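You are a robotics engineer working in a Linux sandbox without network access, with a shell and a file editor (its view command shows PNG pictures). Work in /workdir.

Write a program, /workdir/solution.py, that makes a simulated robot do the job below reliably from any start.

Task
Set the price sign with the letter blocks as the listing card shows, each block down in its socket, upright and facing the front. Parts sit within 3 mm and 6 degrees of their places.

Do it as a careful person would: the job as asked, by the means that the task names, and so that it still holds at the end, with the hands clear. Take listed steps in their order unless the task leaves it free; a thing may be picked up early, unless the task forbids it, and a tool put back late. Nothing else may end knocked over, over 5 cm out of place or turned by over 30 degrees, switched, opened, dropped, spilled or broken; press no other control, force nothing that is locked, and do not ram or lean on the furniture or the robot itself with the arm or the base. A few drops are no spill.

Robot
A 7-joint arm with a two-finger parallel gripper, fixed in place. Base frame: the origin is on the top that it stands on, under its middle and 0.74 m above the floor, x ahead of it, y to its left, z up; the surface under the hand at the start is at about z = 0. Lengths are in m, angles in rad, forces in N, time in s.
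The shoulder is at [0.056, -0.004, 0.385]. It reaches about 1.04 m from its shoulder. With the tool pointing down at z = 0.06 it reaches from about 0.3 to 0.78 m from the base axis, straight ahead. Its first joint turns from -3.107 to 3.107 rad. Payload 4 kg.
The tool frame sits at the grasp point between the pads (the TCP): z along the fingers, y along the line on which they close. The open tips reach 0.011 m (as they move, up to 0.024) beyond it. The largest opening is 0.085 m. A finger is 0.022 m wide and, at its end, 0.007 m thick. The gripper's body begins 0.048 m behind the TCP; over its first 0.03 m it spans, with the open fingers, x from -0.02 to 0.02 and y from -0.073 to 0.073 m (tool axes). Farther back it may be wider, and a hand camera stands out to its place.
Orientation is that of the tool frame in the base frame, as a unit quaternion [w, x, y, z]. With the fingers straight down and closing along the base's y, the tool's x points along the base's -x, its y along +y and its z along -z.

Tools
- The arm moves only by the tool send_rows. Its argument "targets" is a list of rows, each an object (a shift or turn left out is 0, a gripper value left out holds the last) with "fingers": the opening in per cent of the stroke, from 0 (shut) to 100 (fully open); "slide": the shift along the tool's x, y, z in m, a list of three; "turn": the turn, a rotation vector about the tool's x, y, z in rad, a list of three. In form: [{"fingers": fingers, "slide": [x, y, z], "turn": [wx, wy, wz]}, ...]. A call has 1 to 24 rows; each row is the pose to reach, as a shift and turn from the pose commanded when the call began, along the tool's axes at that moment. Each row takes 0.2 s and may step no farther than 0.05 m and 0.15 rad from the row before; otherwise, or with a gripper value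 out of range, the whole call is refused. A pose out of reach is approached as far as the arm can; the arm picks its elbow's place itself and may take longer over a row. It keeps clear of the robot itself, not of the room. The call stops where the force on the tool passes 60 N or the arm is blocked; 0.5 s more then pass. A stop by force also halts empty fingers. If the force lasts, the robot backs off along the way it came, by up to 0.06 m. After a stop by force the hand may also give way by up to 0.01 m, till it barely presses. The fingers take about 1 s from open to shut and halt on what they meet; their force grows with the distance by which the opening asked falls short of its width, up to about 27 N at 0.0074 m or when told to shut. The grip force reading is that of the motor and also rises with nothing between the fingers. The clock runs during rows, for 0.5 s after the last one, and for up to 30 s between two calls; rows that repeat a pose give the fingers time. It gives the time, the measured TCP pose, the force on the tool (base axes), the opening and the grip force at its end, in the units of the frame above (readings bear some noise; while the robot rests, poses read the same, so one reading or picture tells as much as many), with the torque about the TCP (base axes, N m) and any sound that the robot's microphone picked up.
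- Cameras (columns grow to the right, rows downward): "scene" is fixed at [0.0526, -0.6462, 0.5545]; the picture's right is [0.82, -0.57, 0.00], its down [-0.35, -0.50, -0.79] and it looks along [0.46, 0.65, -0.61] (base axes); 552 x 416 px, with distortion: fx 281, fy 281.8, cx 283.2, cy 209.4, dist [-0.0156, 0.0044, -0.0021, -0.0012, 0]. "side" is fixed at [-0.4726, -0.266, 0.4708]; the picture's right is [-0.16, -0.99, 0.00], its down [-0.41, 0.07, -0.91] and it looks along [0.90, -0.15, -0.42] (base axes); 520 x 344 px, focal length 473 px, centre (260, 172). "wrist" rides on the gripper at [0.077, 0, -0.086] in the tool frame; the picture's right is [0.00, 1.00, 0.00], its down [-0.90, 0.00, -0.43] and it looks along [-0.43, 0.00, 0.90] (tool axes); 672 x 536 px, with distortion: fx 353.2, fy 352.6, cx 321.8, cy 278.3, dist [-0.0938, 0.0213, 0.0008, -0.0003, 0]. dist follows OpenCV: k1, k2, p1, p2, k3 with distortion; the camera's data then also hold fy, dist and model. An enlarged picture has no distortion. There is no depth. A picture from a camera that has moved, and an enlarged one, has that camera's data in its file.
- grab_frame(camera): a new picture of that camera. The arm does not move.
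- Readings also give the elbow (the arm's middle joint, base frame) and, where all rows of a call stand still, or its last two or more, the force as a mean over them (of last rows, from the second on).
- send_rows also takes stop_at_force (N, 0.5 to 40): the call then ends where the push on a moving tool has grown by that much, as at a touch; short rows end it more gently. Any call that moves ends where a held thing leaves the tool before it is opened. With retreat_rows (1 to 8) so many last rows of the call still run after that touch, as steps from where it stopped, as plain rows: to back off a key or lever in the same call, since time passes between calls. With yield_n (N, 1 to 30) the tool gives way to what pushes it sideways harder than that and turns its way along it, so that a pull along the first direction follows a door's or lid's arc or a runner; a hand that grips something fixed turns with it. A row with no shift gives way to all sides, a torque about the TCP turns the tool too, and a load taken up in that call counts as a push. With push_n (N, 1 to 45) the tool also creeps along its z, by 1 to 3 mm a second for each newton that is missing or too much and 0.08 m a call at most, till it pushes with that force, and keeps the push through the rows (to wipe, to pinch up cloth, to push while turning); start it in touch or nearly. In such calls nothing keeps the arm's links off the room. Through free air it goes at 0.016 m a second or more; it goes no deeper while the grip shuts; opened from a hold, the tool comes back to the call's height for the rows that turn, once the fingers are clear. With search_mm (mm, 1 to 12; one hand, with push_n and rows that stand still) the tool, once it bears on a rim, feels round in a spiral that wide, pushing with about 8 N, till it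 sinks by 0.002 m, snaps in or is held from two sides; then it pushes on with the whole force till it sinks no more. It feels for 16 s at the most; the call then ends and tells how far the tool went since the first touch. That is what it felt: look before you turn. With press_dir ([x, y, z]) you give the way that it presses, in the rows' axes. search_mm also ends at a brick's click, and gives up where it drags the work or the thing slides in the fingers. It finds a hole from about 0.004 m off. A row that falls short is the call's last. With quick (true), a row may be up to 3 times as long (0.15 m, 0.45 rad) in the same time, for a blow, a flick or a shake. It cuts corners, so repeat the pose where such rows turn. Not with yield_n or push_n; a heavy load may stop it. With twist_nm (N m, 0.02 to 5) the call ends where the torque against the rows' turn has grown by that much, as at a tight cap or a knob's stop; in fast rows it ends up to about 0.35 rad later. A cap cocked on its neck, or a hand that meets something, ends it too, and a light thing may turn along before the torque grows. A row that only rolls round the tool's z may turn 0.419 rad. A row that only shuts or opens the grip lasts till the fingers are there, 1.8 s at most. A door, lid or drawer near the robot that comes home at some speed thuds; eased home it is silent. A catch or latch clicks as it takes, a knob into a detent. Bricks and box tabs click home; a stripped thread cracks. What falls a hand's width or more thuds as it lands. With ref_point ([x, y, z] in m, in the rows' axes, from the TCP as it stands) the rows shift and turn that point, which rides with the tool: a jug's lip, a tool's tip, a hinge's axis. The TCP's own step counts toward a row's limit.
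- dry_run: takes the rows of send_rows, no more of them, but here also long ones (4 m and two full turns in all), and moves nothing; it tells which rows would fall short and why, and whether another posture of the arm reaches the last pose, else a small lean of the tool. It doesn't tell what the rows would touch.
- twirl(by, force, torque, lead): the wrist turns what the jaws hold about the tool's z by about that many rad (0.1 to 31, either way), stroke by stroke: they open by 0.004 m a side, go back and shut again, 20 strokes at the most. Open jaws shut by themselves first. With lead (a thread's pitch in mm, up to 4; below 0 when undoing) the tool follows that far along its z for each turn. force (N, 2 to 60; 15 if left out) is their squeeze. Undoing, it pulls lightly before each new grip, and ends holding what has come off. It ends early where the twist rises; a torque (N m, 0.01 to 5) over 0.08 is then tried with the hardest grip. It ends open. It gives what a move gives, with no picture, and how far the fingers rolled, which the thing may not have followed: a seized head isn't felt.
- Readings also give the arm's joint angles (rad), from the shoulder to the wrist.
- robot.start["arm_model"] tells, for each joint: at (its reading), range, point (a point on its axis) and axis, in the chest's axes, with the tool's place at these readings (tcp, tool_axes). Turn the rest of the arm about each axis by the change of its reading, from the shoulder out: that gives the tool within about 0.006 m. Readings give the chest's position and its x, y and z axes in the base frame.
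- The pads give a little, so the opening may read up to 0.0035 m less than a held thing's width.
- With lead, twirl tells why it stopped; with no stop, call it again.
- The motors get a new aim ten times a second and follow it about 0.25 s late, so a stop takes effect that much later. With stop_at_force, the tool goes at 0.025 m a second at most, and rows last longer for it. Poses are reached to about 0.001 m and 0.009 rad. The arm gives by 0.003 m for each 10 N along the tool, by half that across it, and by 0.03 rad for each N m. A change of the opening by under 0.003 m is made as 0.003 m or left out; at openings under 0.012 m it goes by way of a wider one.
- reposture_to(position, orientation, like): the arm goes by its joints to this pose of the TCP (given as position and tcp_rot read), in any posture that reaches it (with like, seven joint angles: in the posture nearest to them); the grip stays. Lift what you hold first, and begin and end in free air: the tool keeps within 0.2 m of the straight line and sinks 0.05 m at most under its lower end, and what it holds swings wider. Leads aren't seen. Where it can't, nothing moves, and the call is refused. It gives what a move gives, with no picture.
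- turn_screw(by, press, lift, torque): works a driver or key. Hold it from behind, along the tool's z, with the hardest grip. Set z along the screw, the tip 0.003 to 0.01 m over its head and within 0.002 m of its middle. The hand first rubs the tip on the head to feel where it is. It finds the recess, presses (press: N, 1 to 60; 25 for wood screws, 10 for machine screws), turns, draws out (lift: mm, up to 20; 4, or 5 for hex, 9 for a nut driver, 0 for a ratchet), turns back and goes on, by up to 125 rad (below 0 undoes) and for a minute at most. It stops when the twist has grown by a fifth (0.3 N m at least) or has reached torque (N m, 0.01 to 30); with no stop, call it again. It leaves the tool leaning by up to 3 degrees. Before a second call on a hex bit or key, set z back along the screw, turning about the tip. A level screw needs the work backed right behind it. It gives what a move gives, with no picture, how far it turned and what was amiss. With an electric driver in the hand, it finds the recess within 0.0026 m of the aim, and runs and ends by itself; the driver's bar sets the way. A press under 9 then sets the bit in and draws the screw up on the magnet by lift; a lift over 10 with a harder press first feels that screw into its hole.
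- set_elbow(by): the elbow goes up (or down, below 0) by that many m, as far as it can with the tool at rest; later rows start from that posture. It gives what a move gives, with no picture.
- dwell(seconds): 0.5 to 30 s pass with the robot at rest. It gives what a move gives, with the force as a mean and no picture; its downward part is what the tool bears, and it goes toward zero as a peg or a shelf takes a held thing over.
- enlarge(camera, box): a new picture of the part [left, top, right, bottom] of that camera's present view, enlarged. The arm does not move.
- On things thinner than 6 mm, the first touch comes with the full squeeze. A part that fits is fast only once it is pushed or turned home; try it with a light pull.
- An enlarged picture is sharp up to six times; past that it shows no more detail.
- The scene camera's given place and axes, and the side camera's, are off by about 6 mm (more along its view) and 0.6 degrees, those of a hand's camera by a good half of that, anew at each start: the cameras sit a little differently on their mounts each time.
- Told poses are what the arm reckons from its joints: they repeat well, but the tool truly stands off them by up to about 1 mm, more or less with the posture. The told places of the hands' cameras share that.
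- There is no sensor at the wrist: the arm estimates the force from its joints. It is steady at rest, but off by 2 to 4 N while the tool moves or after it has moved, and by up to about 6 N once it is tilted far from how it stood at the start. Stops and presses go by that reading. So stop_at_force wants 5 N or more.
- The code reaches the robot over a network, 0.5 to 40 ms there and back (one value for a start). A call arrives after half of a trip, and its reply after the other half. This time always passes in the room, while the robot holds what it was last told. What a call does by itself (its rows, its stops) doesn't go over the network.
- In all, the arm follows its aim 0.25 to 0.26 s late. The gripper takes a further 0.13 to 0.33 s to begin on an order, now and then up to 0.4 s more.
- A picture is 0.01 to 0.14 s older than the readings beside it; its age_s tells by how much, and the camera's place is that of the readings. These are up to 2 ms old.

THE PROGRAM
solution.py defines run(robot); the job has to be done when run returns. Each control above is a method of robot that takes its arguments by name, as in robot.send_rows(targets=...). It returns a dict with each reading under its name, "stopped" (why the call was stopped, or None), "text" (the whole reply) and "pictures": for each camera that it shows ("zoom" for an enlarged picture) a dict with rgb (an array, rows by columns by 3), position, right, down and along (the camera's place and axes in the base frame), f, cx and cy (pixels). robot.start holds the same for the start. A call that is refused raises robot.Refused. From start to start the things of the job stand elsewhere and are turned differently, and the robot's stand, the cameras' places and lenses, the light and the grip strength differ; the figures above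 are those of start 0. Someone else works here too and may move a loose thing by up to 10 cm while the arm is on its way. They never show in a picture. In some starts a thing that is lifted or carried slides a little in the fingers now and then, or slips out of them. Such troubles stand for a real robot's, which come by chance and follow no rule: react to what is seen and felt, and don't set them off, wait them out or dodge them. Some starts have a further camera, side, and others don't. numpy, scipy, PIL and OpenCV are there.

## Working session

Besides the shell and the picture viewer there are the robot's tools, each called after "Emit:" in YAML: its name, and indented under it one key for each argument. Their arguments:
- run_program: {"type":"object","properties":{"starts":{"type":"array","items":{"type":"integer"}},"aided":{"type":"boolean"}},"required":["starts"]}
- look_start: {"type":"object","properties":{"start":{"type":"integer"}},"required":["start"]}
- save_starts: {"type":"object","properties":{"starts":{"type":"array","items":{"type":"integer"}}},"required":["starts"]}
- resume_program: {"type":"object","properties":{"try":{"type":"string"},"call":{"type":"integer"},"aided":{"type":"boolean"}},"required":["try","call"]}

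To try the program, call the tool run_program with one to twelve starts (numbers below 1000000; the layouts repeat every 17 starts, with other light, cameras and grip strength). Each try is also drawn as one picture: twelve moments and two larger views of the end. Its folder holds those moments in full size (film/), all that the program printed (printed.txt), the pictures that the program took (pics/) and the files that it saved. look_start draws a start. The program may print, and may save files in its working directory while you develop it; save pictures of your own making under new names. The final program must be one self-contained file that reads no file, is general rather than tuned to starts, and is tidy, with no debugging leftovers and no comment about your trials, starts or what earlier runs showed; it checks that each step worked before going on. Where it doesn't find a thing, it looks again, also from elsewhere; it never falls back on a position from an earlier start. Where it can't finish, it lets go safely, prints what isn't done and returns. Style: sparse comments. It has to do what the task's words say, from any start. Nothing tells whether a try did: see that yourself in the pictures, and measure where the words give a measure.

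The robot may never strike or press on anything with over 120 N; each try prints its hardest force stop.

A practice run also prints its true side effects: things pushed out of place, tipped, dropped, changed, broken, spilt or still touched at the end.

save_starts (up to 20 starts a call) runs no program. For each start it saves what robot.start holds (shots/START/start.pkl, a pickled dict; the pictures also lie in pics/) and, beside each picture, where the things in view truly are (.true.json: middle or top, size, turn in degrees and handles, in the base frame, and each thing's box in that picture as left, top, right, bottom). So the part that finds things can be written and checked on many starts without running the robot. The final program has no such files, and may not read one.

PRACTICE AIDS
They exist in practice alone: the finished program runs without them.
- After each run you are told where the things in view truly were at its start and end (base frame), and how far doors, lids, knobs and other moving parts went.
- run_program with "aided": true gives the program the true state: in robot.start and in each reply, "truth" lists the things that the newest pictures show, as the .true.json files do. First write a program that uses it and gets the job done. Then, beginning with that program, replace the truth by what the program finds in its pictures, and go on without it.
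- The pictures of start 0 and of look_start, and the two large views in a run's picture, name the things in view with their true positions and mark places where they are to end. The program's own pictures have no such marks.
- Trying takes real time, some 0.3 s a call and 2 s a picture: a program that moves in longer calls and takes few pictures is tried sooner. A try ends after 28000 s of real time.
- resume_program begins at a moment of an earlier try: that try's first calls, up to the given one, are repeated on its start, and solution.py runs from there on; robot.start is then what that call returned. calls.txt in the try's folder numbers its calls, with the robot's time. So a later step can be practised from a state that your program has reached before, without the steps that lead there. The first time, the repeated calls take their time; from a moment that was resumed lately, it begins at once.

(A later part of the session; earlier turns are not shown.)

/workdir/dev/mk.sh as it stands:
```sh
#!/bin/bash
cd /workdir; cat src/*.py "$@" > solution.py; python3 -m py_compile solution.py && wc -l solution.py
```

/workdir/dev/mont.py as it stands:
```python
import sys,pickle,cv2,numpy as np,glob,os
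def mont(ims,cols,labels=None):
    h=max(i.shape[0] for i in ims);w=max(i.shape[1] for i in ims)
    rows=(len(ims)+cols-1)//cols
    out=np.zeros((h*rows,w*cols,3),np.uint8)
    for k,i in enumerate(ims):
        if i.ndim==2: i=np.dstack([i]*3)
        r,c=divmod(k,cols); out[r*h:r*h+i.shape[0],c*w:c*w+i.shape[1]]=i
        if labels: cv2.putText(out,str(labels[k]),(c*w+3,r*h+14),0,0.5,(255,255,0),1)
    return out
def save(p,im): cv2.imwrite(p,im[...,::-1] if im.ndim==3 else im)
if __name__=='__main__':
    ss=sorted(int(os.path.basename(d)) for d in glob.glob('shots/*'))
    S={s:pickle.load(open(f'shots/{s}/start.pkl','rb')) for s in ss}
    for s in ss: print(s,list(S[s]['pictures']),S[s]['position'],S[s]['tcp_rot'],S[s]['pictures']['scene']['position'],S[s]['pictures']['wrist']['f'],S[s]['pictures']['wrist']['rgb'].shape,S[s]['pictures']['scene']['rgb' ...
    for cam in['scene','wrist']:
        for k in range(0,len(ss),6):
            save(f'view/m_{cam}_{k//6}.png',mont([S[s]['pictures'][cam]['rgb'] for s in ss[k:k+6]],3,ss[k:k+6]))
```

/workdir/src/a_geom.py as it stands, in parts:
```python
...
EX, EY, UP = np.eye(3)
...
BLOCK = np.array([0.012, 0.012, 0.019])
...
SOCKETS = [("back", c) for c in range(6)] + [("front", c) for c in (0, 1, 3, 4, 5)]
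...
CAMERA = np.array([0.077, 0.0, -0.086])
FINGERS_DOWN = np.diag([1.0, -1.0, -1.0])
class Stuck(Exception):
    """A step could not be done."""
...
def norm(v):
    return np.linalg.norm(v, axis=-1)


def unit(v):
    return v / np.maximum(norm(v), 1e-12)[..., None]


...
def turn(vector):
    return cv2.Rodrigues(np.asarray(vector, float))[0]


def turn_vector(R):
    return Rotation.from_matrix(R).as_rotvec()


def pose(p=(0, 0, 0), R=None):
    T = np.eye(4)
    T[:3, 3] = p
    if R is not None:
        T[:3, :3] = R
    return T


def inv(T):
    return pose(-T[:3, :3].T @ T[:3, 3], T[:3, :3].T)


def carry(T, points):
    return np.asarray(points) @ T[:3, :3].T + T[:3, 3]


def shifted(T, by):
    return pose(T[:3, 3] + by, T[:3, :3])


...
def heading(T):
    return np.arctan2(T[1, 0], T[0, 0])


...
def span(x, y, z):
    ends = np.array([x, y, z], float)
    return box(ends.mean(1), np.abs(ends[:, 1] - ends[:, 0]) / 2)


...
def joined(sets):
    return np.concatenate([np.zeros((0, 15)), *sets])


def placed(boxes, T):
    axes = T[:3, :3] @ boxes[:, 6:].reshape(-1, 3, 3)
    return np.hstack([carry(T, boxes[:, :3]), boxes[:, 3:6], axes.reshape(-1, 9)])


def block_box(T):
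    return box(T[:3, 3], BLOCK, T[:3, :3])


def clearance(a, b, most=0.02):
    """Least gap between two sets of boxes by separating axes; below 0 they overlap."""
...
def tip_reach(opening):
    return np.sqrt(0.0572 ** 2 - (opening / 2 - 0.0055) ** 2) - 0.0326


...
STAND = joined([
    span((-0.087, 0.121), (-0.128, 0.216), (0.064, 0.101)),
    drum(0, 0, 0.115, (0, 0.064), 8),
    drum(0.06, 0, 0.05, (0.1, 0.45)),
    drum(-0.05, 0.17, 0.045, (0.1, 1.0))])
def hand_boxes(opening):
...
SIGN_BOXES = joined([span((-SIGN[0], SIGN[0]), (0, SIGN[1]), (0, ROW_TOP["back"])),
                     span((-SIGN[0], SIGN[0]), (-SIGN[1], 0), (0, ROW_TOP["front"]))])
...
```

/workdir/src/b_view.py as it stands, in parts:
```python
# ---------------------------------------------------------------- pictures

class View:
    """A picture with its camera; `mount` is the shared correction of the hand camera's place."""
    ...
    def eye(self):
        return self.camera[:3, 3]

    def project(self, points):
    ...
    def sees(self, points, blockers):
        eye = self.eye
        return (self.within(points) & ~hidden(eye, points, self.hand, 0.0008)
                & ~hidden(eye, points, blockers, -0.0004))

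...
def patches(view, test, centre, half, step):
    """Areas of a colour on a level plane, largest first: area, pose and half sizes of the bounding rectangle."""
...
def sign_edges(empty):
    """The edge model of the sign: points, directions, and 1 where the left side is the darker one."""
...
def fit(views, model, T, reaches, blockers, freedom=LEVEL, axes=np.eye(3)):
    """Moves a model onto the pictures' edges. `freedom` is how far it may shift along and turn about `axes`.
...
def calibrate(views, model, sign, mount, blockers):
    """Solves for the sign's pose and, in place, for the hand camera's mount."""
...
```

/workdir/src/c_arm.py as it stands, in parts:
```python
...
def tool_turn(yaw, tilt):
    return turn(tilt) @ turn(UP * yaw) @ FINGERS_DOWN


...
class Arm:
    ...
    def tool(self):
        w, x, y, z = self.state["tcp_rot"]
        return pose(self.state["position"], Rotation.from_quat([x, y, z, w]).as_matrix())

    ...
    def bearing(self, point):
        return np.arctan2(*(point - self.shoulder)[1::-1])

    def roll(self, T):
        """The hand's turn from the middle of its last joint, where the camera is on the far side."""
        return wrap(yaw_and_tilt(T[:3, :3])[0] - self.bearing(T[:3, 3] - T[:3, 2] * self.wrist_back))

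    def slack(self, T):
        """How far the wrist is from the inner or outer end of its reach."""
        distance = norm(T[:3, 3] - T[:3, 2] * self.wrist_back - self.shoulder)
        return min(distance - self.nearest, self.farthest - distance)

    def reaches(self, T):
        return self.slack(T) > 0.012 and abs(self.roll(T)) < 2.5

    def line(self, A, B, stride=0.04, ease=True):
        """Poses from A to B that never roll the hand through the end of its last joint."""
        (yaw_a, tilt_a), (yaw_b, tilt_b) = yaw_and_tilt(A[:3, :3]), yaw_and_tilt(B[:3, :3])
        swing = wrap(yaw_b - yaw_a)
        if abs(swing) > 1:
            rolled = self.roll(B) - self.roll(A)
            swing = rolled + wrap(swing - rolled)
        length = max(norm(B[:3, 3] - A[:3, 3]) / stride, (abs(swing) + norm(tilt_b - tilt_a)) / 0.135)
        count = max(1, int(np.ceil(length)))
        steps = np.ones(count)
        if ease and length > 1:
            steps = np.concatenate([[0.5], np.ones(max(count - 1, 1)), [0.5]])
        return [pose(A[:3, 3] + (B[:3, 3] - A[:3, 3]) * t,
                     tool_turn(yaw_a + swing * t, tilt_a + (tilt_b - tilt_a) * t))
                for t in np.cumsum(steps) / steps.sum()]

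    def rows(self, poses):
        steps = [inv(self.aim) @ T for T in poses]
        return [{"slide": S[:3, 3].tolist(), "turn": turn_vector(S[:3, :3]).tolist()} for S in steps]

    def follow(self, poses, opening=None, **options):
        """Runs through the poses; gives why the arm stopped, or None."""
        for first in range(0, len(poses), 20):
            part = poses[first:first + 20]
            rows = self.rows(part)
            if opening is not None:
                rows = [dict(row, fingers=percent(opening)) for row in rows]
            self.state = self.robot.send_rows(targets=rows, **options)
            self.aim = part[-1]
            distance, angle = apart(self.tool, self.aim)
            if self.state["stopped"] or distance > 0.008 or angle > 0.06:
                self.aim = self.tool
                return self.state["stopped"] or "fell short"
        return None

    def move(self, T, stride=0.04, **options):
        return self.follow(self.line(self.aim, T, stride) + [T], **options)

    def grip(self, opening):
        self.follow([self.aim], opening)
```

View /workdir/view/m.png

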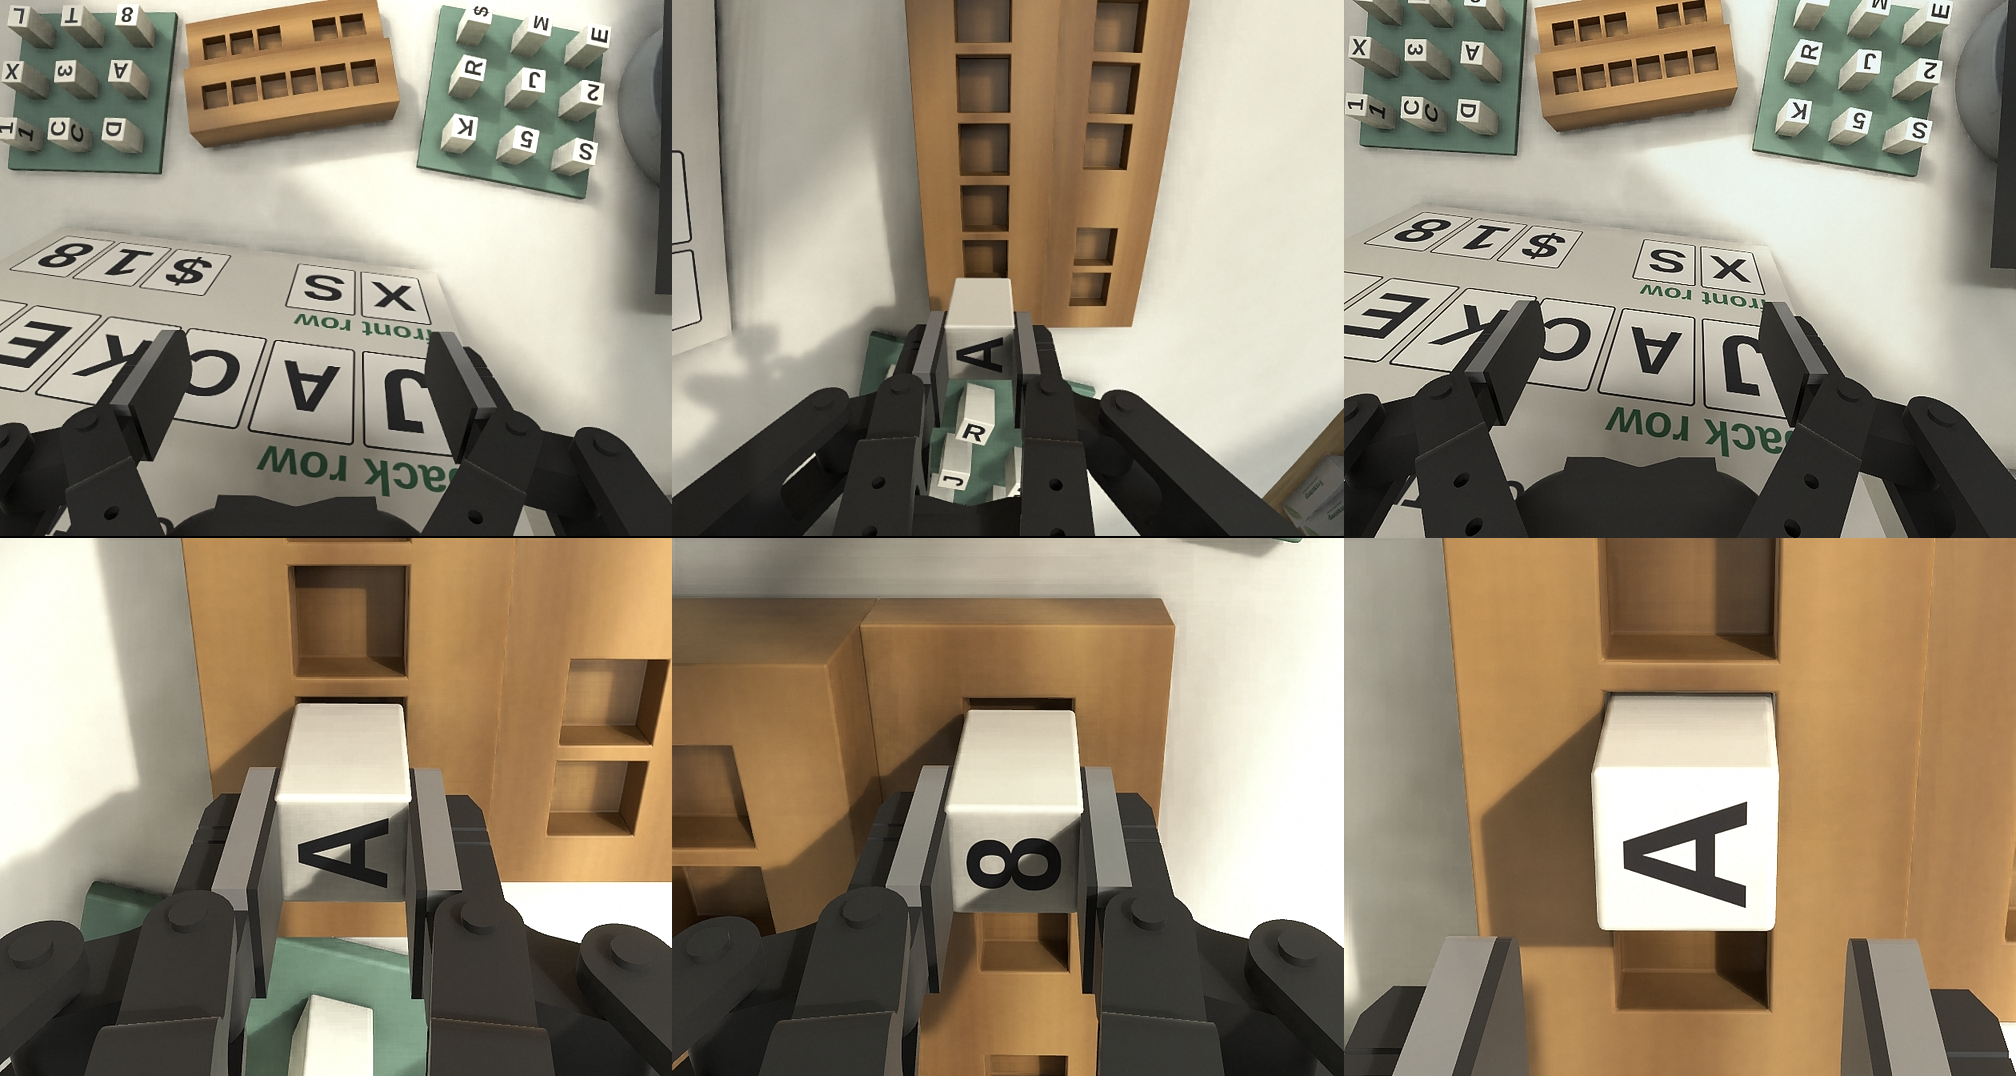

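View /workdir/runs/006_start1/film.png

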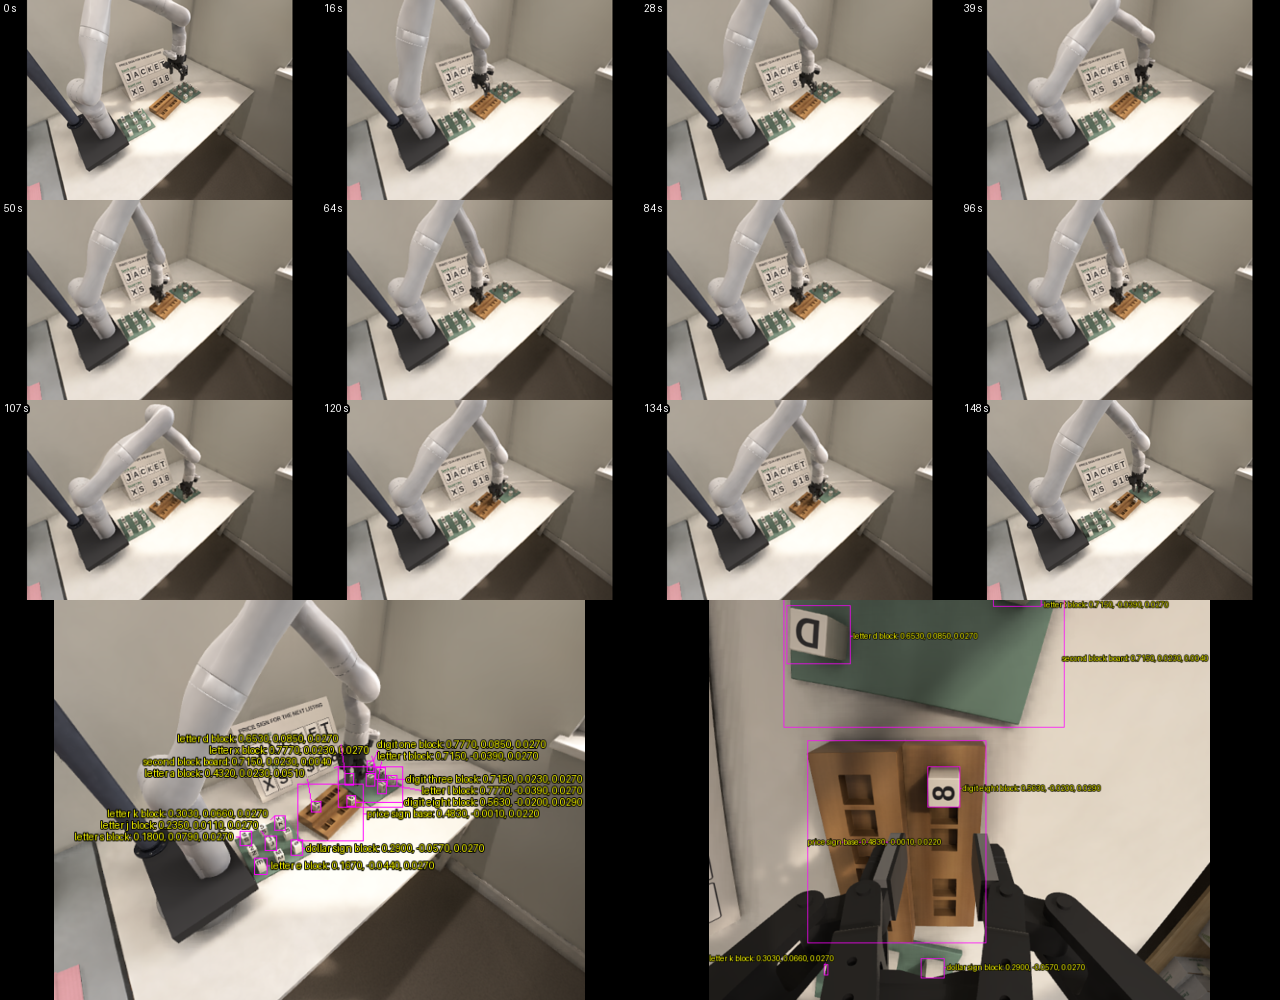

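```bash
cd /workdir
cat > src/d_eyes.py <<'E'
# ---------------------------------------------------------------- the robot in its room

def corners(T, half):
    return carry(T, np.array(list(itertools.product((-1, 1), repeat=3))) * half)


TABLE = span((-2, 2), (-2, 2), (-0.2, 0))
GAZE = unit(np.array([-0.13, 0.0, 1.0]))


class Room:
    """What is known of the table, and safe ways to move and look over it."""

    def __init__(self, robot):
        self.robot = robot
        self.arm = Arm(robot)
        self.mount = np.eye(4)
        self.lens = robot.start["pictures"]["wrist"]
        self.lens_in_tool = inv(self.arm.tool) @ View(self.lens).told
        self.sign = None
        self.card = joined([])
        self.boards = []
        self.blocks = []
        self.in_hand = None

    def solids(self, but=None):
        sign = [] if self.sign is None else [placed(SIGN_BOXES, self.sign)]
        return joined([STAND, *sign, *(block_box(b.T) for b in self.blocks if b is not but)])

    def obstacles(self, but=None):
        return joined([TABLE, self.card, *self.boards, self.solids(but)])

    def load(self, opening):
        held = [] if self.in_hand is None else [block_box(self.in_hand)]
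        return joined([hand_boxes(opening), *held])

    def route(self, goal, opening=None):
        """The lowest clear way to a pose, or None."""
        arm, obstacles = self.arm, self.obstacles()
        load = joined([self.load(arm.opening), *([] if opening is None else [hand_boxes(opening)])])
        ends = [clearance(placed(load, T), obstacles) for T in (arm.aim, goal)]
        if ends[1] < 0.002:
            return None
        for height in (0, 0.12, 0.14, 0.17, 0.21, 0.26, 0.32, 0.4):
            tops = [arm.into_reach(shifted(T, UP * (height - T[2, 3]))) if T[2, 3] < height - 0.005 else T
                    for T in (arm.aim, goal)]
            legs = [(A, B) for A, B in itertools.pairwise([arm.aim, *tops, goal]) if A is not B]
            if all(clearance(placed(load, arm.into_reach(T)), obstacles) >= min(
                    0.015, *(gap - 0.001 + 0.2 * norm(T[:3, 3] - end[:3, 3]) for gap, end in zip(ends, (arm.aim, goal))))
                   for A, B in legs for T in arm.line(A, B, 0.015, ease=False)):
                stride = 0.04 if self.in_hand is None else 0.03
                return [arm.into_reach(T) for A, B in legs for T in arm.line(A, B, stride)] + [goal]
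        return None

    def travel(self, goal, opening=None):
        way = self.route(goal, opening)
        if way is None:
            raise Stuck("no clear way for the hand")
        why = self.arm.follow(way, opening)
        if why:
            raise Stuck(f"the arm stopped on its way ({why})")

    def view_from(self, tool):
        view = View(dict(self.lens, rgb=self.lens["rgb"][:1, :1]), self.mount, placed(self.load(self.arm.opening), tool))
        view.told, view.size = tool @ self.lens_in_tool, np.array(self.lens["rgb"].shape[1::-1])
        return view

    def snap(self, points=None):
        """A picture from the hand, enlarged to those points."""
        frame = self.view_from(self.arm.tool)
        low, high = np.zeros(2), frame.size
        if points is not None:
            at = frame.project(points)
            low, high = np.maximum(at.min(0) - 6, low), np.minimum(at.max(0) + 6, high)
        if points is None or (high - low).min() < 40:
            picture = self.robot.grab_frame(camera="wrist")["pictures"]["wrist"]
        else:
            picture = self.robot.enlarge(camera="wrist", box=[int(v) for v in (*low, *high)])["pictures"]["zoom"]
        return View(picture, self.mount, frame.hand)

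    def gaze(self, target, distance, yaw, lean):
        R = turn(UP * yaw) @ turn(EY * lean) @ FINGERS_DOWN
        return pose(target - R @ (GAZE * distance + CAMERA), R)

    def go_look(self, target, distance, side=UP, yaw=None, must_see=None, but=None):
        """Takes the camera to where it sees the target from about that side."""
        arm, options = self.arm, []
        yaws = arm.bearing(target) + np.arange(-6, 7) * np.pi / 8 if yaw is None else yaw + np.array([0, -0.3, 0.3])
        for turned, lean, far in itertools.product(yaws, np.arange(-0.45, 0.95, 0.15), (1, 1.2, 1.5)):
            T = self.gaze(target, distance * far, turned, lean)
            if arm.reaches(T) and arm.slack(T) > 0.02:
                cost = (3 * norm(-T[:3, :3] @ GAZE - unit(side)) + 2 * (far - 1) + 0.3 * abs(lean)
                        + 0.15 * abs(arm.roll(T) - arm.roll(arm.aim)) + 0.1 * abs(arm.roll(T)))
                options.append((cost + (0 if yaw is None else abs(turned - yaw)), T))
        points = np.atleast_2d(target if must_see is None else must_see)
        obstacles, load = self.obstacles(), self.load(arm.opening)
        for _, T in sorted(options, key=lambda o: o[0]):
            if (clearance(placed(load, T), obstacles, 0.04) > 0.03
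                    and self.view_from(T).sees(points, self.solids(but)).all()):
                way = self.route(T)
                if way and arm.can_follow(way):
                    why = arm.follow(way + [T])
                    if why:
                        raise Stuck(f"the arm stopped on its way ({why})")
                    return True
        return False


E
python3 - <<'E'
import re
s=open('/workdir/src/c_arm.py').read()
s=s.replace('''    def line(self, A, B''','''    def into_reach(self, T):
        for _ in range(20):
            if self.slack(T) > 0.01:
                break
            out = T[:3, 3] - T[:3, 2] * self.wrist_back - self.shoulder
            T = shifted(T, unit(out * [1, 1, 0]) * (0.005 if norm(out) < self.nearest + 0.1 else -0.005))
        return T

    def line(self, A, B''')
s=s.replace('''    def follow(self''','''    def can_follow(self, poses):
        chosen = np.unique(np.linspace(0, len(poses) - 1, 22).round().astype(int))
        try:
            return "fall short" not in self.robot.dry_run(targets=self.rows([poses[k] for k in chosen]))["text"]
        except self.robot.Refused:
            return True

    def follow(self''')
open('/workdir/src/c_arm.py','w').write(s)
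E
cat > dev/exp2.py <<'E'
import pickle
LOG=open('log.txt','w')
def log(*a): print(*a,file=LOG,flush=True)
def mm(v): return np.round(np.asarray(v)*1000,2).tolist()
class Bk:
    def __init__(s,T): s.T=T
def run(robot):
    room=Room(robot); arm=room.arm; n=[0]
    rng=np.random.default_rng(int(abs(robot.start['position'][0])*1e4))
    def keep(name,v,**kw):
        pickle.dump(dict(pic=v.picture,mount=room.mount,hand=v.hand,tool=arm.tool,sign=room.sign,truth=TR[0],**kw),open(f'{n[0]:02d}_{name}.pkl','wb')); n[0]+=1
    TR=[None]
    class W:
        Refused=robot.Refused
        def __getattr__(s,k):
            def f(**kw):
                r=getattr(robot,k)(**kw)
                if r.get('pictures'): TR[0]=r.get('truth')
                if r['stopped'] and k!='dry_run': log('STOP',r['stopped'][:150])
                if 'hardest' in r['text']: log([l for l in r['text'].split('\n') if 'hardest' in l])
                return r
            return f
    room.robot=arm.robot=W()
    f=patches(View(robot.start['pictures']['scene']),is_wood,np.array([0.4,0,0.03]),0.6,0.003)[0]
    log('wood',f[0],mm(f[1][:3,3]),np.degrees(heading(f[1])),f[2])
    T={t['name']:pose(t['centre'],turn(UP*np.radians(t['yaw']))) for t in robot.start['truth']}
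    sign=shifted(T['price sign base'],-UP*0.022); room.sign=sign
    arm.move(shifted(arm.aim,UP*(0.36-arm.aim[2,3])))
    arm.follow([shifted(arm.aim,(sign[:3,3]+UP*0.34-arm.aim[:3,3])*t) for t in np.linspace(0.08,1,12)])
    b=arm.bearing(sign[:3,3]); q=Rotation.from_matrix(tool_turn(b,np.zeros(3))).as_quat()
    arm.state=robot.reposture_to(position=arm.aim[:3,3].tolist(),orientation=np.roll(q,1).tolist(),like=[-b,0.4,0,1.7,0,1.0,0]); arm.aim=arm.tool
    log(arm.state['joint angles']); keep('high',room.snap())
    room.card=placed(span((-1,1),(0.2,1),(0,1.5)),sign)
    views=[]; h=heading(sign)
    for yaw,side in [(h+1.57,[0,0.15,1]),(h,[0,0,1]),(h-1.57,[0,-0.5,1])]:
        log(room.go_look(sign[:3,3]+UP*0.045,0.23,sign[:3,:3]@np.array(side),yaw),arm.state['joint angles']); views.append(room.snap(corners(shifted(sign,UP*.022),[.12,.08,.022]))); keep('cal',views[-1])
    model=sign_edges(SOCKETS); none=joined([])
    room.sign=sign=calibrate(views,model,sign,room.mount,none)
    log('mount',mm(room.mount[:3,3]),mm(turn_vector(room.mount[:3,:3])),'sign',mm(sign[:3,3]),np.degrees(heading(sign)),[fit([v],model,sign,[0.001],none)[1:] for v in views])
    room.card=joined([])
    log(room.go_look(carry(sign,[0,0.26,0.11]),0.45,sign[:3,:3]@np.array([0,-1,0.8]),h-1.57),arm.state['joint angles']); keep('card',room.snap())
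    room.card=placed(span((-1,1),(0.2,1),(0,1.5)),sign)
    room.blocks=[Bk(v) for k,v in T.items() if k.endswith('block')]
    for a,P,hf in patches(View(robot.start['pictures']['scene']),is_green,np.array([0.4,0,0.008]),0.6,0.003)[:2]:
        log('green',a,mm(P[:3,3]),hf)
        log(room.go_look(P[:3,3]+UP*0.05,0.22),arm.state['joint angles']); keep('board',room.snap(corners(pose(P[:3,3]+UP*0.03,sign[:3,:3]),[.1,.1,.02])),centre=P[:3,3])
    spots=[carry(sign,p) for p in [(0.03,-0.16,0),(0.0,0.02,0),(0.135,0,0),(-0.2,0.0,0),(-0.1,-0.12,0)]]
    names=[k for k in ['letter a block','digit eight block','letter t block','letter d block','letter c block'] if k in T]
    for name,spot in zip(names,spots):
        B=T[name]; G=pose([0,0,BLOCK[2]-0.018+tip_reach(0.024)],FINGERS_DOWN)
        G=min([B@pose(R=turn(UP*k*np.pi/2))@G for k in range(4)],key=lambda X:abs(arm.roll(X)))
        room.blocks=[b for b in room.blocks if b.T is not B]
        room.travel(shifted(G,UP*0.07),0.04); arm.move(G,stop_at_force=8); arm.grip(0)
        room.in_hand=inv(arm.tool)@B
        log(arm.move(shifted(arm.aim,UP*0.08)))
        keep('held',room.snap(corners(arm.tool@room.in_hand,BLOCK+0.02)),held=room.in_hand)
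        end=pose(spot+UP*0.135+np.r_[rng.normal(0,0.015,2),0],turn(UP*rng.uniform(-.5,.5))@arm.aim[:3,:3])
        way=arm.line(arm.aim,end,0.015,ease=False)
        if len(way)>5: log(arm.follow(way[:-5]))
        log(arm.follow(way[-5:],0.05)); room.in_hand=None; arm.grip(0.05)
        log(name,[l for l in arm.state['text'].split('\n') if l.split(':')[0] not in robot.start and 'joints allow' not in l])
    for spot in spots:
        for side in ([0.2,0.1,1],[-0.2,-0.5,1]):
            if room.go_look(spot+UP*0.05,0.25,sign[:3,:3]@np.array(side)): keep('drop',room.snap(corners(pose(spot+UP*0.03),[.12,.12,.02])),centre=spot)
E
dev/mk.sh dev/exp2.py
```

```text
701 solution.py
```

Emit:
run_program:
  starts: [0,3,6,8]
  aided: true

```text
start 0: the program ran to its end; ended at 157 s after 102 calls; force stops 0; side effects: none; picture: runs/007_start0/film.png
truly, at the start (base frame, m): price sign base middle [0.308, -0.373, 0.022], turned -42.0 degrees; letter j block middle [0.166, -0.142, 0.027], turned -39.0 degrees; letter a block middle [0.469, -0.446, 0.027], turned -43.0 degrees; letter c block middle [0.557, -0.441, 0.027], turned -131.0 degrees; letter k block middle [0.253, -0.139, 0.027], turned -42.0 degrees; letter e block middle [0.078, -0.145, 0.027], turned -133.0 degrees; letter t block middle [0.474, -0.534, 0.027], turned -41.0 degrees; letter x block middle [0.562, -0.528, 0.027], turned -43.0 degrees; letter s block middle [0.163, -0.055, 0.027], turned -45.0 degrees; dollar sign block middle [0.168, -0.23, 0.027], turned -134.0 degrees; digit one block middle [0.603, -0.482, 0.027], turned -133.0 degrees; digit eight block middle [0.428, -0.493, 0.027], turned -43.0 degrees; letter d block middle [0.51, -0.4, 0.027], turned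 47.0 degrees; digit three block middle [0.515, -0.487, 0.027], turned 51.0 degrees; letter r block middle [0.211, -0.185, 0.027], turned -135.0 degrees; second block board middle [0.515, -0.487, 0.004], turned -42.0 degrees
truly, at the end (base frame, m): price sign base middle [0.308, -0.373, 0.022], turned -42.0 degrees; letter j block middle [0.166, -0.142, 0.027], turned -39.0 degrees; letter a block middle [0.218, -0.446, 0.012], turned -82.0 degrees; letter c block middle [0.173, -0.38, 0.012], turned -110.0 degrees; letter k block middle [0.253, -0.139, 0.027], turned -42.0 degrees; letter e block middle [0.078, -0.145, 0.027], turned -133.0 degrees; letter t block middle [0.452, -0.506, 0.027], turned -45.0 degrees; letter x block middle [0.562, -0.528, 0.027], turned -43.0 degrees; letter s block middle [0.163, -0.055, 0.027], turned -45.0 degrees; dollar sign block middle [0.168, -0.23, 0.027], turned -134.0 degrees; digit one block middle [0.603, -0.482, 0.027], turned -133.0 degrees; digit eight block middle [0.323, -0.384, 0.056], turned -122.0 degrees; letter m block middle [0.123, -0.188, 0.027], turned -45.0 degrees; letter r block middle [0.211, -0.185, 0.027], turned -135.0 degrees; letter d block middle [0.3, -0.191, 0.012], turned -58.0 degrees; first block board middle [0.166, -0.142, 0.004], turned -43.0 degrees

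start 3: the program ran to its end; ended at 143 s after 93 calls; force stops 0; side effects: none; picture: runs/007_start3/film.png
truly, at the start (base frame, m): price sign base middle [0.484, -0.02, 0.022], turned 9.0 degrees; letter j block middle [0.245, 0.023, 0.027], turned 4.0 degrees; letter a block middle [0.664, 0.02, 0.027], turned -2.0 degrees; letter c block middle [0.726, 0.081, 0.027], turned -90.0 degrees; letter k block middle [0.307, 0.085, 0.027], turned 1.0 degrees; letter e block middle [0.183, -0.039, 0.027], turned -90.0 degrees; letter t block middle [0.725, -0.043, 0.027], turned 0.0 degrees; letter x block middle [0.788, 0.019, 0.027], turned -2.0 degrees; letter s block middle [0.183, 0.085, 0.027], turned -2.0 degrees; dollar sign block middle [0.307, -0.039, 0.027], turned -91.0 degrees; digit one block middle [0.788, 0.081, 0.027], turned -92.0 degrees; digit eight block middle [0.663, -0.042, 0.027], turned -2.0 degrees; letter r block middle [0.307, 0.023, 0.027], turned -92.0 degrees; letter m block middle [0.245, -0.039, 0.027], turned -2.0 degrees; digit three block middle [0.726, 0.019, 0.027], turned 92.0 degrees; letter l block middle [0.787, -0.043, 0.027], turned -4.0 degrees
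truly, at the end (base frame, m): price sign base middle [0.484, -0.02, 0.022], turned 9.0 degrees; letter j block middle [0.245, 0.023, 0.027], turned 4.0 degrees; letter a block middle [0.53, -0.227, 0.012], turned -15.0 degrees; letter c block middle [0.362, -0.075, 0.012], turned -41.0 degrees; letter k block middle [0.307, 0.085, 0.027], turned 1.0 degrees; letter e block middle [0.183, -0.039, 0.027], turned -90.0 degrees; letter t block middle [0.708, -0.016, 0.02], turned -150.0 degrees; letter x block middle [0.788, 0.019, 0.027], turned -2.0 degrees; letter s block middle [0.183, 0.085, 0.027], turned -2.0 degrees; dollar sign block middle [0.307, -0.039, 0.027], turned -91.0 degrees; digit one block middle [0.788, 0.081, 0.027], turned -92.0 degrees; digit eight block middle [0.505, -0.048, 0.034], turned -106.0 degrees; letter m block middle [0.245, -0.039, 0.027], turned -2.0 degrees; letter r block middle [0.307, 0.023, 0.027], turned -92.0 degrees; first block board middle [0.245, 0.023, 0.004], turned 0.0 degrees; digit two block middle [0.183, 0.023, 0.027], turned 1.0 degrees

start 6: the program ran to its end; ended at 162 s after 101 calls; force stops 0; side effects: none; picture: runs/007_start6/film.png
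truly, at the start (base frame, m): price sign base middle [0.48, 0.022, 0.022], turned 0.0 degrees; letter j block middle [0.241, 0.031, 0.027], turned 5.0 degrees; letter a block middle [0.662, 0.004, 0.027], turned 4.0 degrees; letter c block middle [0.718, 0.072, 0.027], turned -84.0 degrees; letter k block middle [0.302, 0.094, 0.027], turned 2.0 degrees; letter e block middle [0.18, -0.032, 0.027], turned -90.0 degrees; letter t block middle [0.73, -0.051, 0.027], turned 6.0 degrees; letter x block middle [0.786, 0.016, 0.027], turned 4.0 degrees; letter s block middle [0.178, 0.092, 0.027], turned -1.0 degrees; dollar sign block middle [0.304, -0.03, 0.027], turned -90.0 degrees; digit one block middle [0.78, 0.078, 0.027], turned -86.0 degrees; digit eight block middle [0.668, -0.057, 0.027], turned 4.0 degrees; listing card middle [0.47, 0.297, 0.133], turned 1.0 degrees; letter r block middle [0.303, 0.032, 0.027], turned -91.0 degrees; letter d block middle [0.656, 0.066, 0.027], turned 94.0 degrees; digit five block middle [0.24, 0.093, 0.027], turned -2.0 degrees
truly, at the end (base frame, m): price sign base middle [0.48, 0.022, 0.022], turned 0.0 degrees; letter j block middle [0.241, 0.031, 0.027], turned 5.0 degrees; letter a block middle [0.556, -0.106, 0.019], turned 8.0 degrees; letter c block middle [0.391, -0.081, 0.012], turned -113.0 degrees; letter k block middle [0.302, 0.094, 0.027], turned 2.0 degrees; letter e block middle [0.18, -0.032, 0.027], turned -90.0 degrees; letter t block middle [0.652, 0.035, 0.02], turned 4.0 degrees; letter x block middle [0.786, 0.016, 0.027], turned 4.0 degrees; letter s block middle [0.178, 0.092, 0.027], turned -1.0 degrees; dollar sign block middle [0.304, -0.03, 0.027], turned -90.0 degrees; digit one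 block middle [0.78, 0.078, 0.027], turned -86.0 degrees; digit eight block middle [0.429, 0.169, 0.012], turned 144.0 degrees; letter m block middle [0.242, -0.031, 0.027], turned -1.0 degrees; letter r block middle [0.303, 0.032, 0.027], turned -91.0 degrees; letter d block middle [0.356, 0.046, 0.012], turned 92.0 degrees; first block board middle [0.241, 0.031, 0.004], turned 1.0 degrees

start 8: the program crashed; ended at 73 s after 46 calls; force stops 0; side effects: none; picture: runs/007_start8/film.png
truly, at the start (base frame, m): price sign base middle [0.478, -0.032, 0.022], turned -14.0 degrees; letter j block middle [0.237, 0.012, 0.027], turned -1.0 degrees; letter a block middle [0.655, 0.001, 0.027], turned -5.0 degrees; letter c block middle [0.72, 0.06, 0.027], turned -93.0 degrees; letter k block middle [0.304, 0.068, 0.027], turned -4.0 degrees; letter e block middle [0.169, -0.043, 0.027], turned -96.0 degrees; letter t block middle [0.713, -0.064, 0.027], turned -3.0 degrees; letter x block middle [0.778, -0.006, 0.027], turned -5.0 degrees; letter s block middle [0.181, 0.08, 0.027], turned -7.0 degrees; dollar sign block middle [0.293, -0.055, 0.027], turned -96.0 degrees; digit one block middle [0.782, 0.056, 0.027], turned -95.0 degrees; digit eight block middle [0.651, -0.06, 0.027], turned -5.0 degrees; listing card middle [0.471, 0.288, 0.133], turned -1.0 degrees; letter d block middle [0.658, 0.063, 0.027], turned 85.0 degrees; digit five block middle [0.243, 0.074, 0.027], turned -8.0 degrees; letter r block middle [0.299, 0.007, 0.027], turned -97.0 degrees
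truly, at the end (base frame, m): price sign base middle [0.478, -0.032, 0.022], turned -14.0 degrees; letter j block middle [0.237, 0.012, 0.027], turned -1.0 degrees; letter a block middle [0.482, -0.293, 0.012], turned -142.0 degrees; letter c block middle [0.72, 0.06, 0.027], turned -93.0 degrees; letter k block middle [0.304, 0.068, 0.027], turned -4.0 degrees; letter e block middle [0.169, -0.043, 0.027], turned -96.0 degrees; letter t block middle [0.662, -0.018, 0.027], turned -4.0 degrees; letter x block middle [0.778, -0.006, 0.027], turned -5.0 degrees; letter s block middle [0.181, 0.08, 0.027], turned -7.0 degrees; dollar sign block middle [0.293, -0.055, 0.027], turned -96.0 degrees; digit one block middle [0.782, 0.056, 0.027], turned -95.0 degrees; digit eight block middle [0.53, -0.003, 0.056], turned 10.0 degrees; digit three block middle [0.717, -0.002, 0.027], turned 89.0 degrees; letter d block middle [0.658, 0.063, 0.027], turned 85.0 degrees; second block board middle [0.717, -0.002, 0.004], turned -3.0 degrees; letter l block middle [0.775, -0.068, 0.027], turned -7.0 degrees
Traceback (most recent call last):
  File "solution.py", line 690, in run
    room.travel(shifted(G,UP*0.07),0.04); arm.move(G,stop_at_force=8); arm.grip(0)
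    ~~~~~~~~~~~^^^^^^^^^^^^^^^^^^^^^^^^^
  File "solution.py", line 587, in travel
    raise Stuck("no clear way for the hand")
<run_path>.Stuck: no clear way for the hand
```

```bash
cd /workdir; cat runs/007_start0/log.txt | cut -c1-220; grep -h -E "STOP|hardest|mount|wood" runs/007_start{3,6,8}/log.txt | cut -c1-220; python3 - <<'E'
import sys; sys.path.insert(0,'dev'); sys.path.insert(0,'.')
from mont import *
ims=[]
for s in [0,3,6]:
    for f in sorted(glob.glob(f'runs/007_start{s}/*_card.pkl')+glob.glob(f'runs/007_start{s}/*_board.pkl')):
        ims.append(cv2.resize(pickle.load(open(f,'rb'))['pic']['rgb'],None,fx=.75,fy=.75,interpolation=cv2.INTER_AREA))
save('view/m.png',mont(ims,3))
E
```

```text
wood 0.0286785 [305.8, -378.6, 0.0] 138.36646270751953 [0.10413904 0.07499007]
[-0.438, 0.466, 0.822, 1.609, -0.356, 1.225, 0.344]
True [-0.922, 0.63, 0.246, 1.77, -0.209, 0.764, 2.108]
True [-0.674, 0.501, 0.534, 2.201, -0.745, 0.461, 1.068]
True [-0.627, 0.808, 0.885, 1.735, -0.895, 1.236, -0.422]
mount [1.64, -1.39, 8.12] [2.58, 1.4, 4.69] sign [308.66, -374.39, 0.0] -42.573022554712196 [(np.float64(1.0), 328), (np.float64(1.0), 304), (np.float64(1.0), 328)]
True [-0.92, 0.667, 0.726, 1.382, -0.88, 1.874, -0.625]
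green 0.020727 [162.82, -150.8, 0.0] [0.09449329 0.09355071]
True [-1.339, 0.365, 0.093, 2.463, -0.318, 0.442, 2.716]
green 0.020025 [506.89, -495.81, 0.0] [0.09567263 0.09355228]
True [-0.942, 1.11, 0.204, 0.764, -0.344, 1.323, 1.868]
None
None
None
letter a block ['mean force: [-1.76, -0.69, -0.94]']
None
None
None
digit eight block ['mean force: [-2.23, -0.57, -1.46]']
None
None
None
letter t block ['mean force: [0.16, 1.2, -0.82]']
None
None
None
letter d block ['mean force: [-2.69, -1.85, -1.26]']
None
None
None
letter c block ['mean force: [-0.4, 0.45, -0.81]']
wood 0.029947500000000002 [489.38, -26.18, 0.0] 9.162346839904785 [0.11025256 0.0768615 ]
mount [2.52, -1.54, -6.62] [0.94, 6.56, 3.11] sign [484.19, -19.62, -0.0] 9.390617476090746 [(np.float64(0.9695121951219512), 328), (np.float64(0.9936708860759493), 316), (np.float64(0.948170731707317), 328)]
wood 0.028768500000000002 [475.0, 12.0, 0.0] 180.0 [0.102 0.075]
mount [2.47, 1.25, -4.49] [-2.19, 2.47, -0.05] sign [479.84, 21.45, -0.0] 0.6749671021140955 [(np.float64(1.0), 328), (np.float64(0.9868421052631579), 304), (np.float64(1.0), 328)]
wood 0.0317205 [469.67, -40.14, 0.0] 166.55138397216797 [0.10437251 0.08125262]
mount [0.59, -1.67, 2.36] [2.61, -0.24, -4.08] sign [478.07, -31.44, -0.0] -13.49577736681539 [(np.float64(1.0), 328), (np.float64(0.9868421052631579), 304), (np.float64(0.9969512195121951), 328)]
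```

View /workdir/view/m.png

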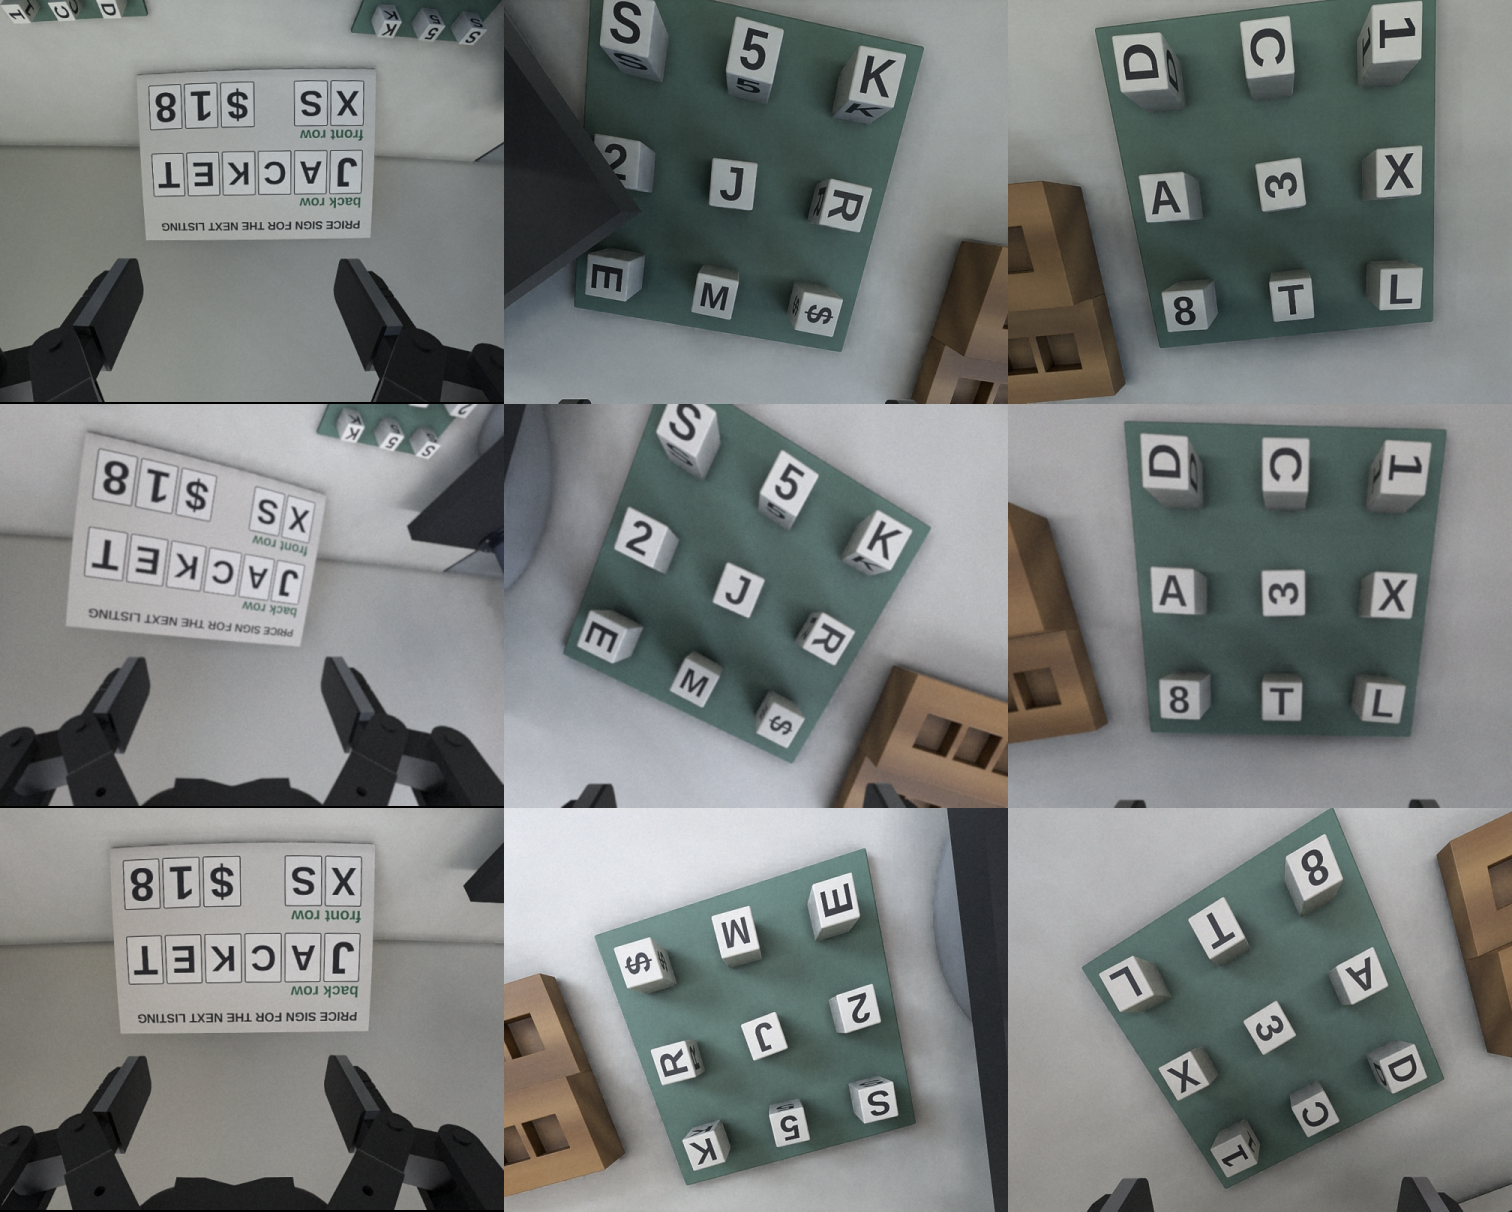

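```bash
cd /workdir; python3 - <<'E'
import sys; sys.path.insert(0,'dev'); sys.path.insert(0,'.')
from mont import *
ims=[];lab=[]
for s in [0,3,6]:
    for f in sorted(glob.glob(f'runs/007_start{s}/*_drop.pkl'))[1::2][:4]:
        ims.append(cv2.resize(pickle.load(open(f,'rb'))['pic']['rgb'],None,fx=.65,fy=.65,interpolation=cv2.INTER_AREA)); lab.append(f[9:-4])
save('view/m.png',mont(ims,4,lab))
d=pickle.load(open(f,'rb')); print([t for t in d['truth'] if t['tilt']>5])
E
```

```text
[{'name': 'letter c block', 'centre': [0.391, -0.081, 0.012], 'size': [0.024, 0.024, 0.038], 'yaw': -113.0, 'tilt': 90, 'foot_top_z': [0.0, 0.024]}, {'name': 'letter t block', 'centre': [0.652, 0.035, 0.02], 'size': [0.024, 0.024, 0.038], 'yaw': 4.0, 'tilt': 90, 'foot_top_z': [0.008, 0.032]}, {'name': 'digit eight block', 'centre': [0.429, 0.169, 0.012], 'size': [0.024, 0.024, 0.038], 'yaw': 144.0, 'tilt': 90, 'foot_top_z': [0.0, 0.024]}]
```

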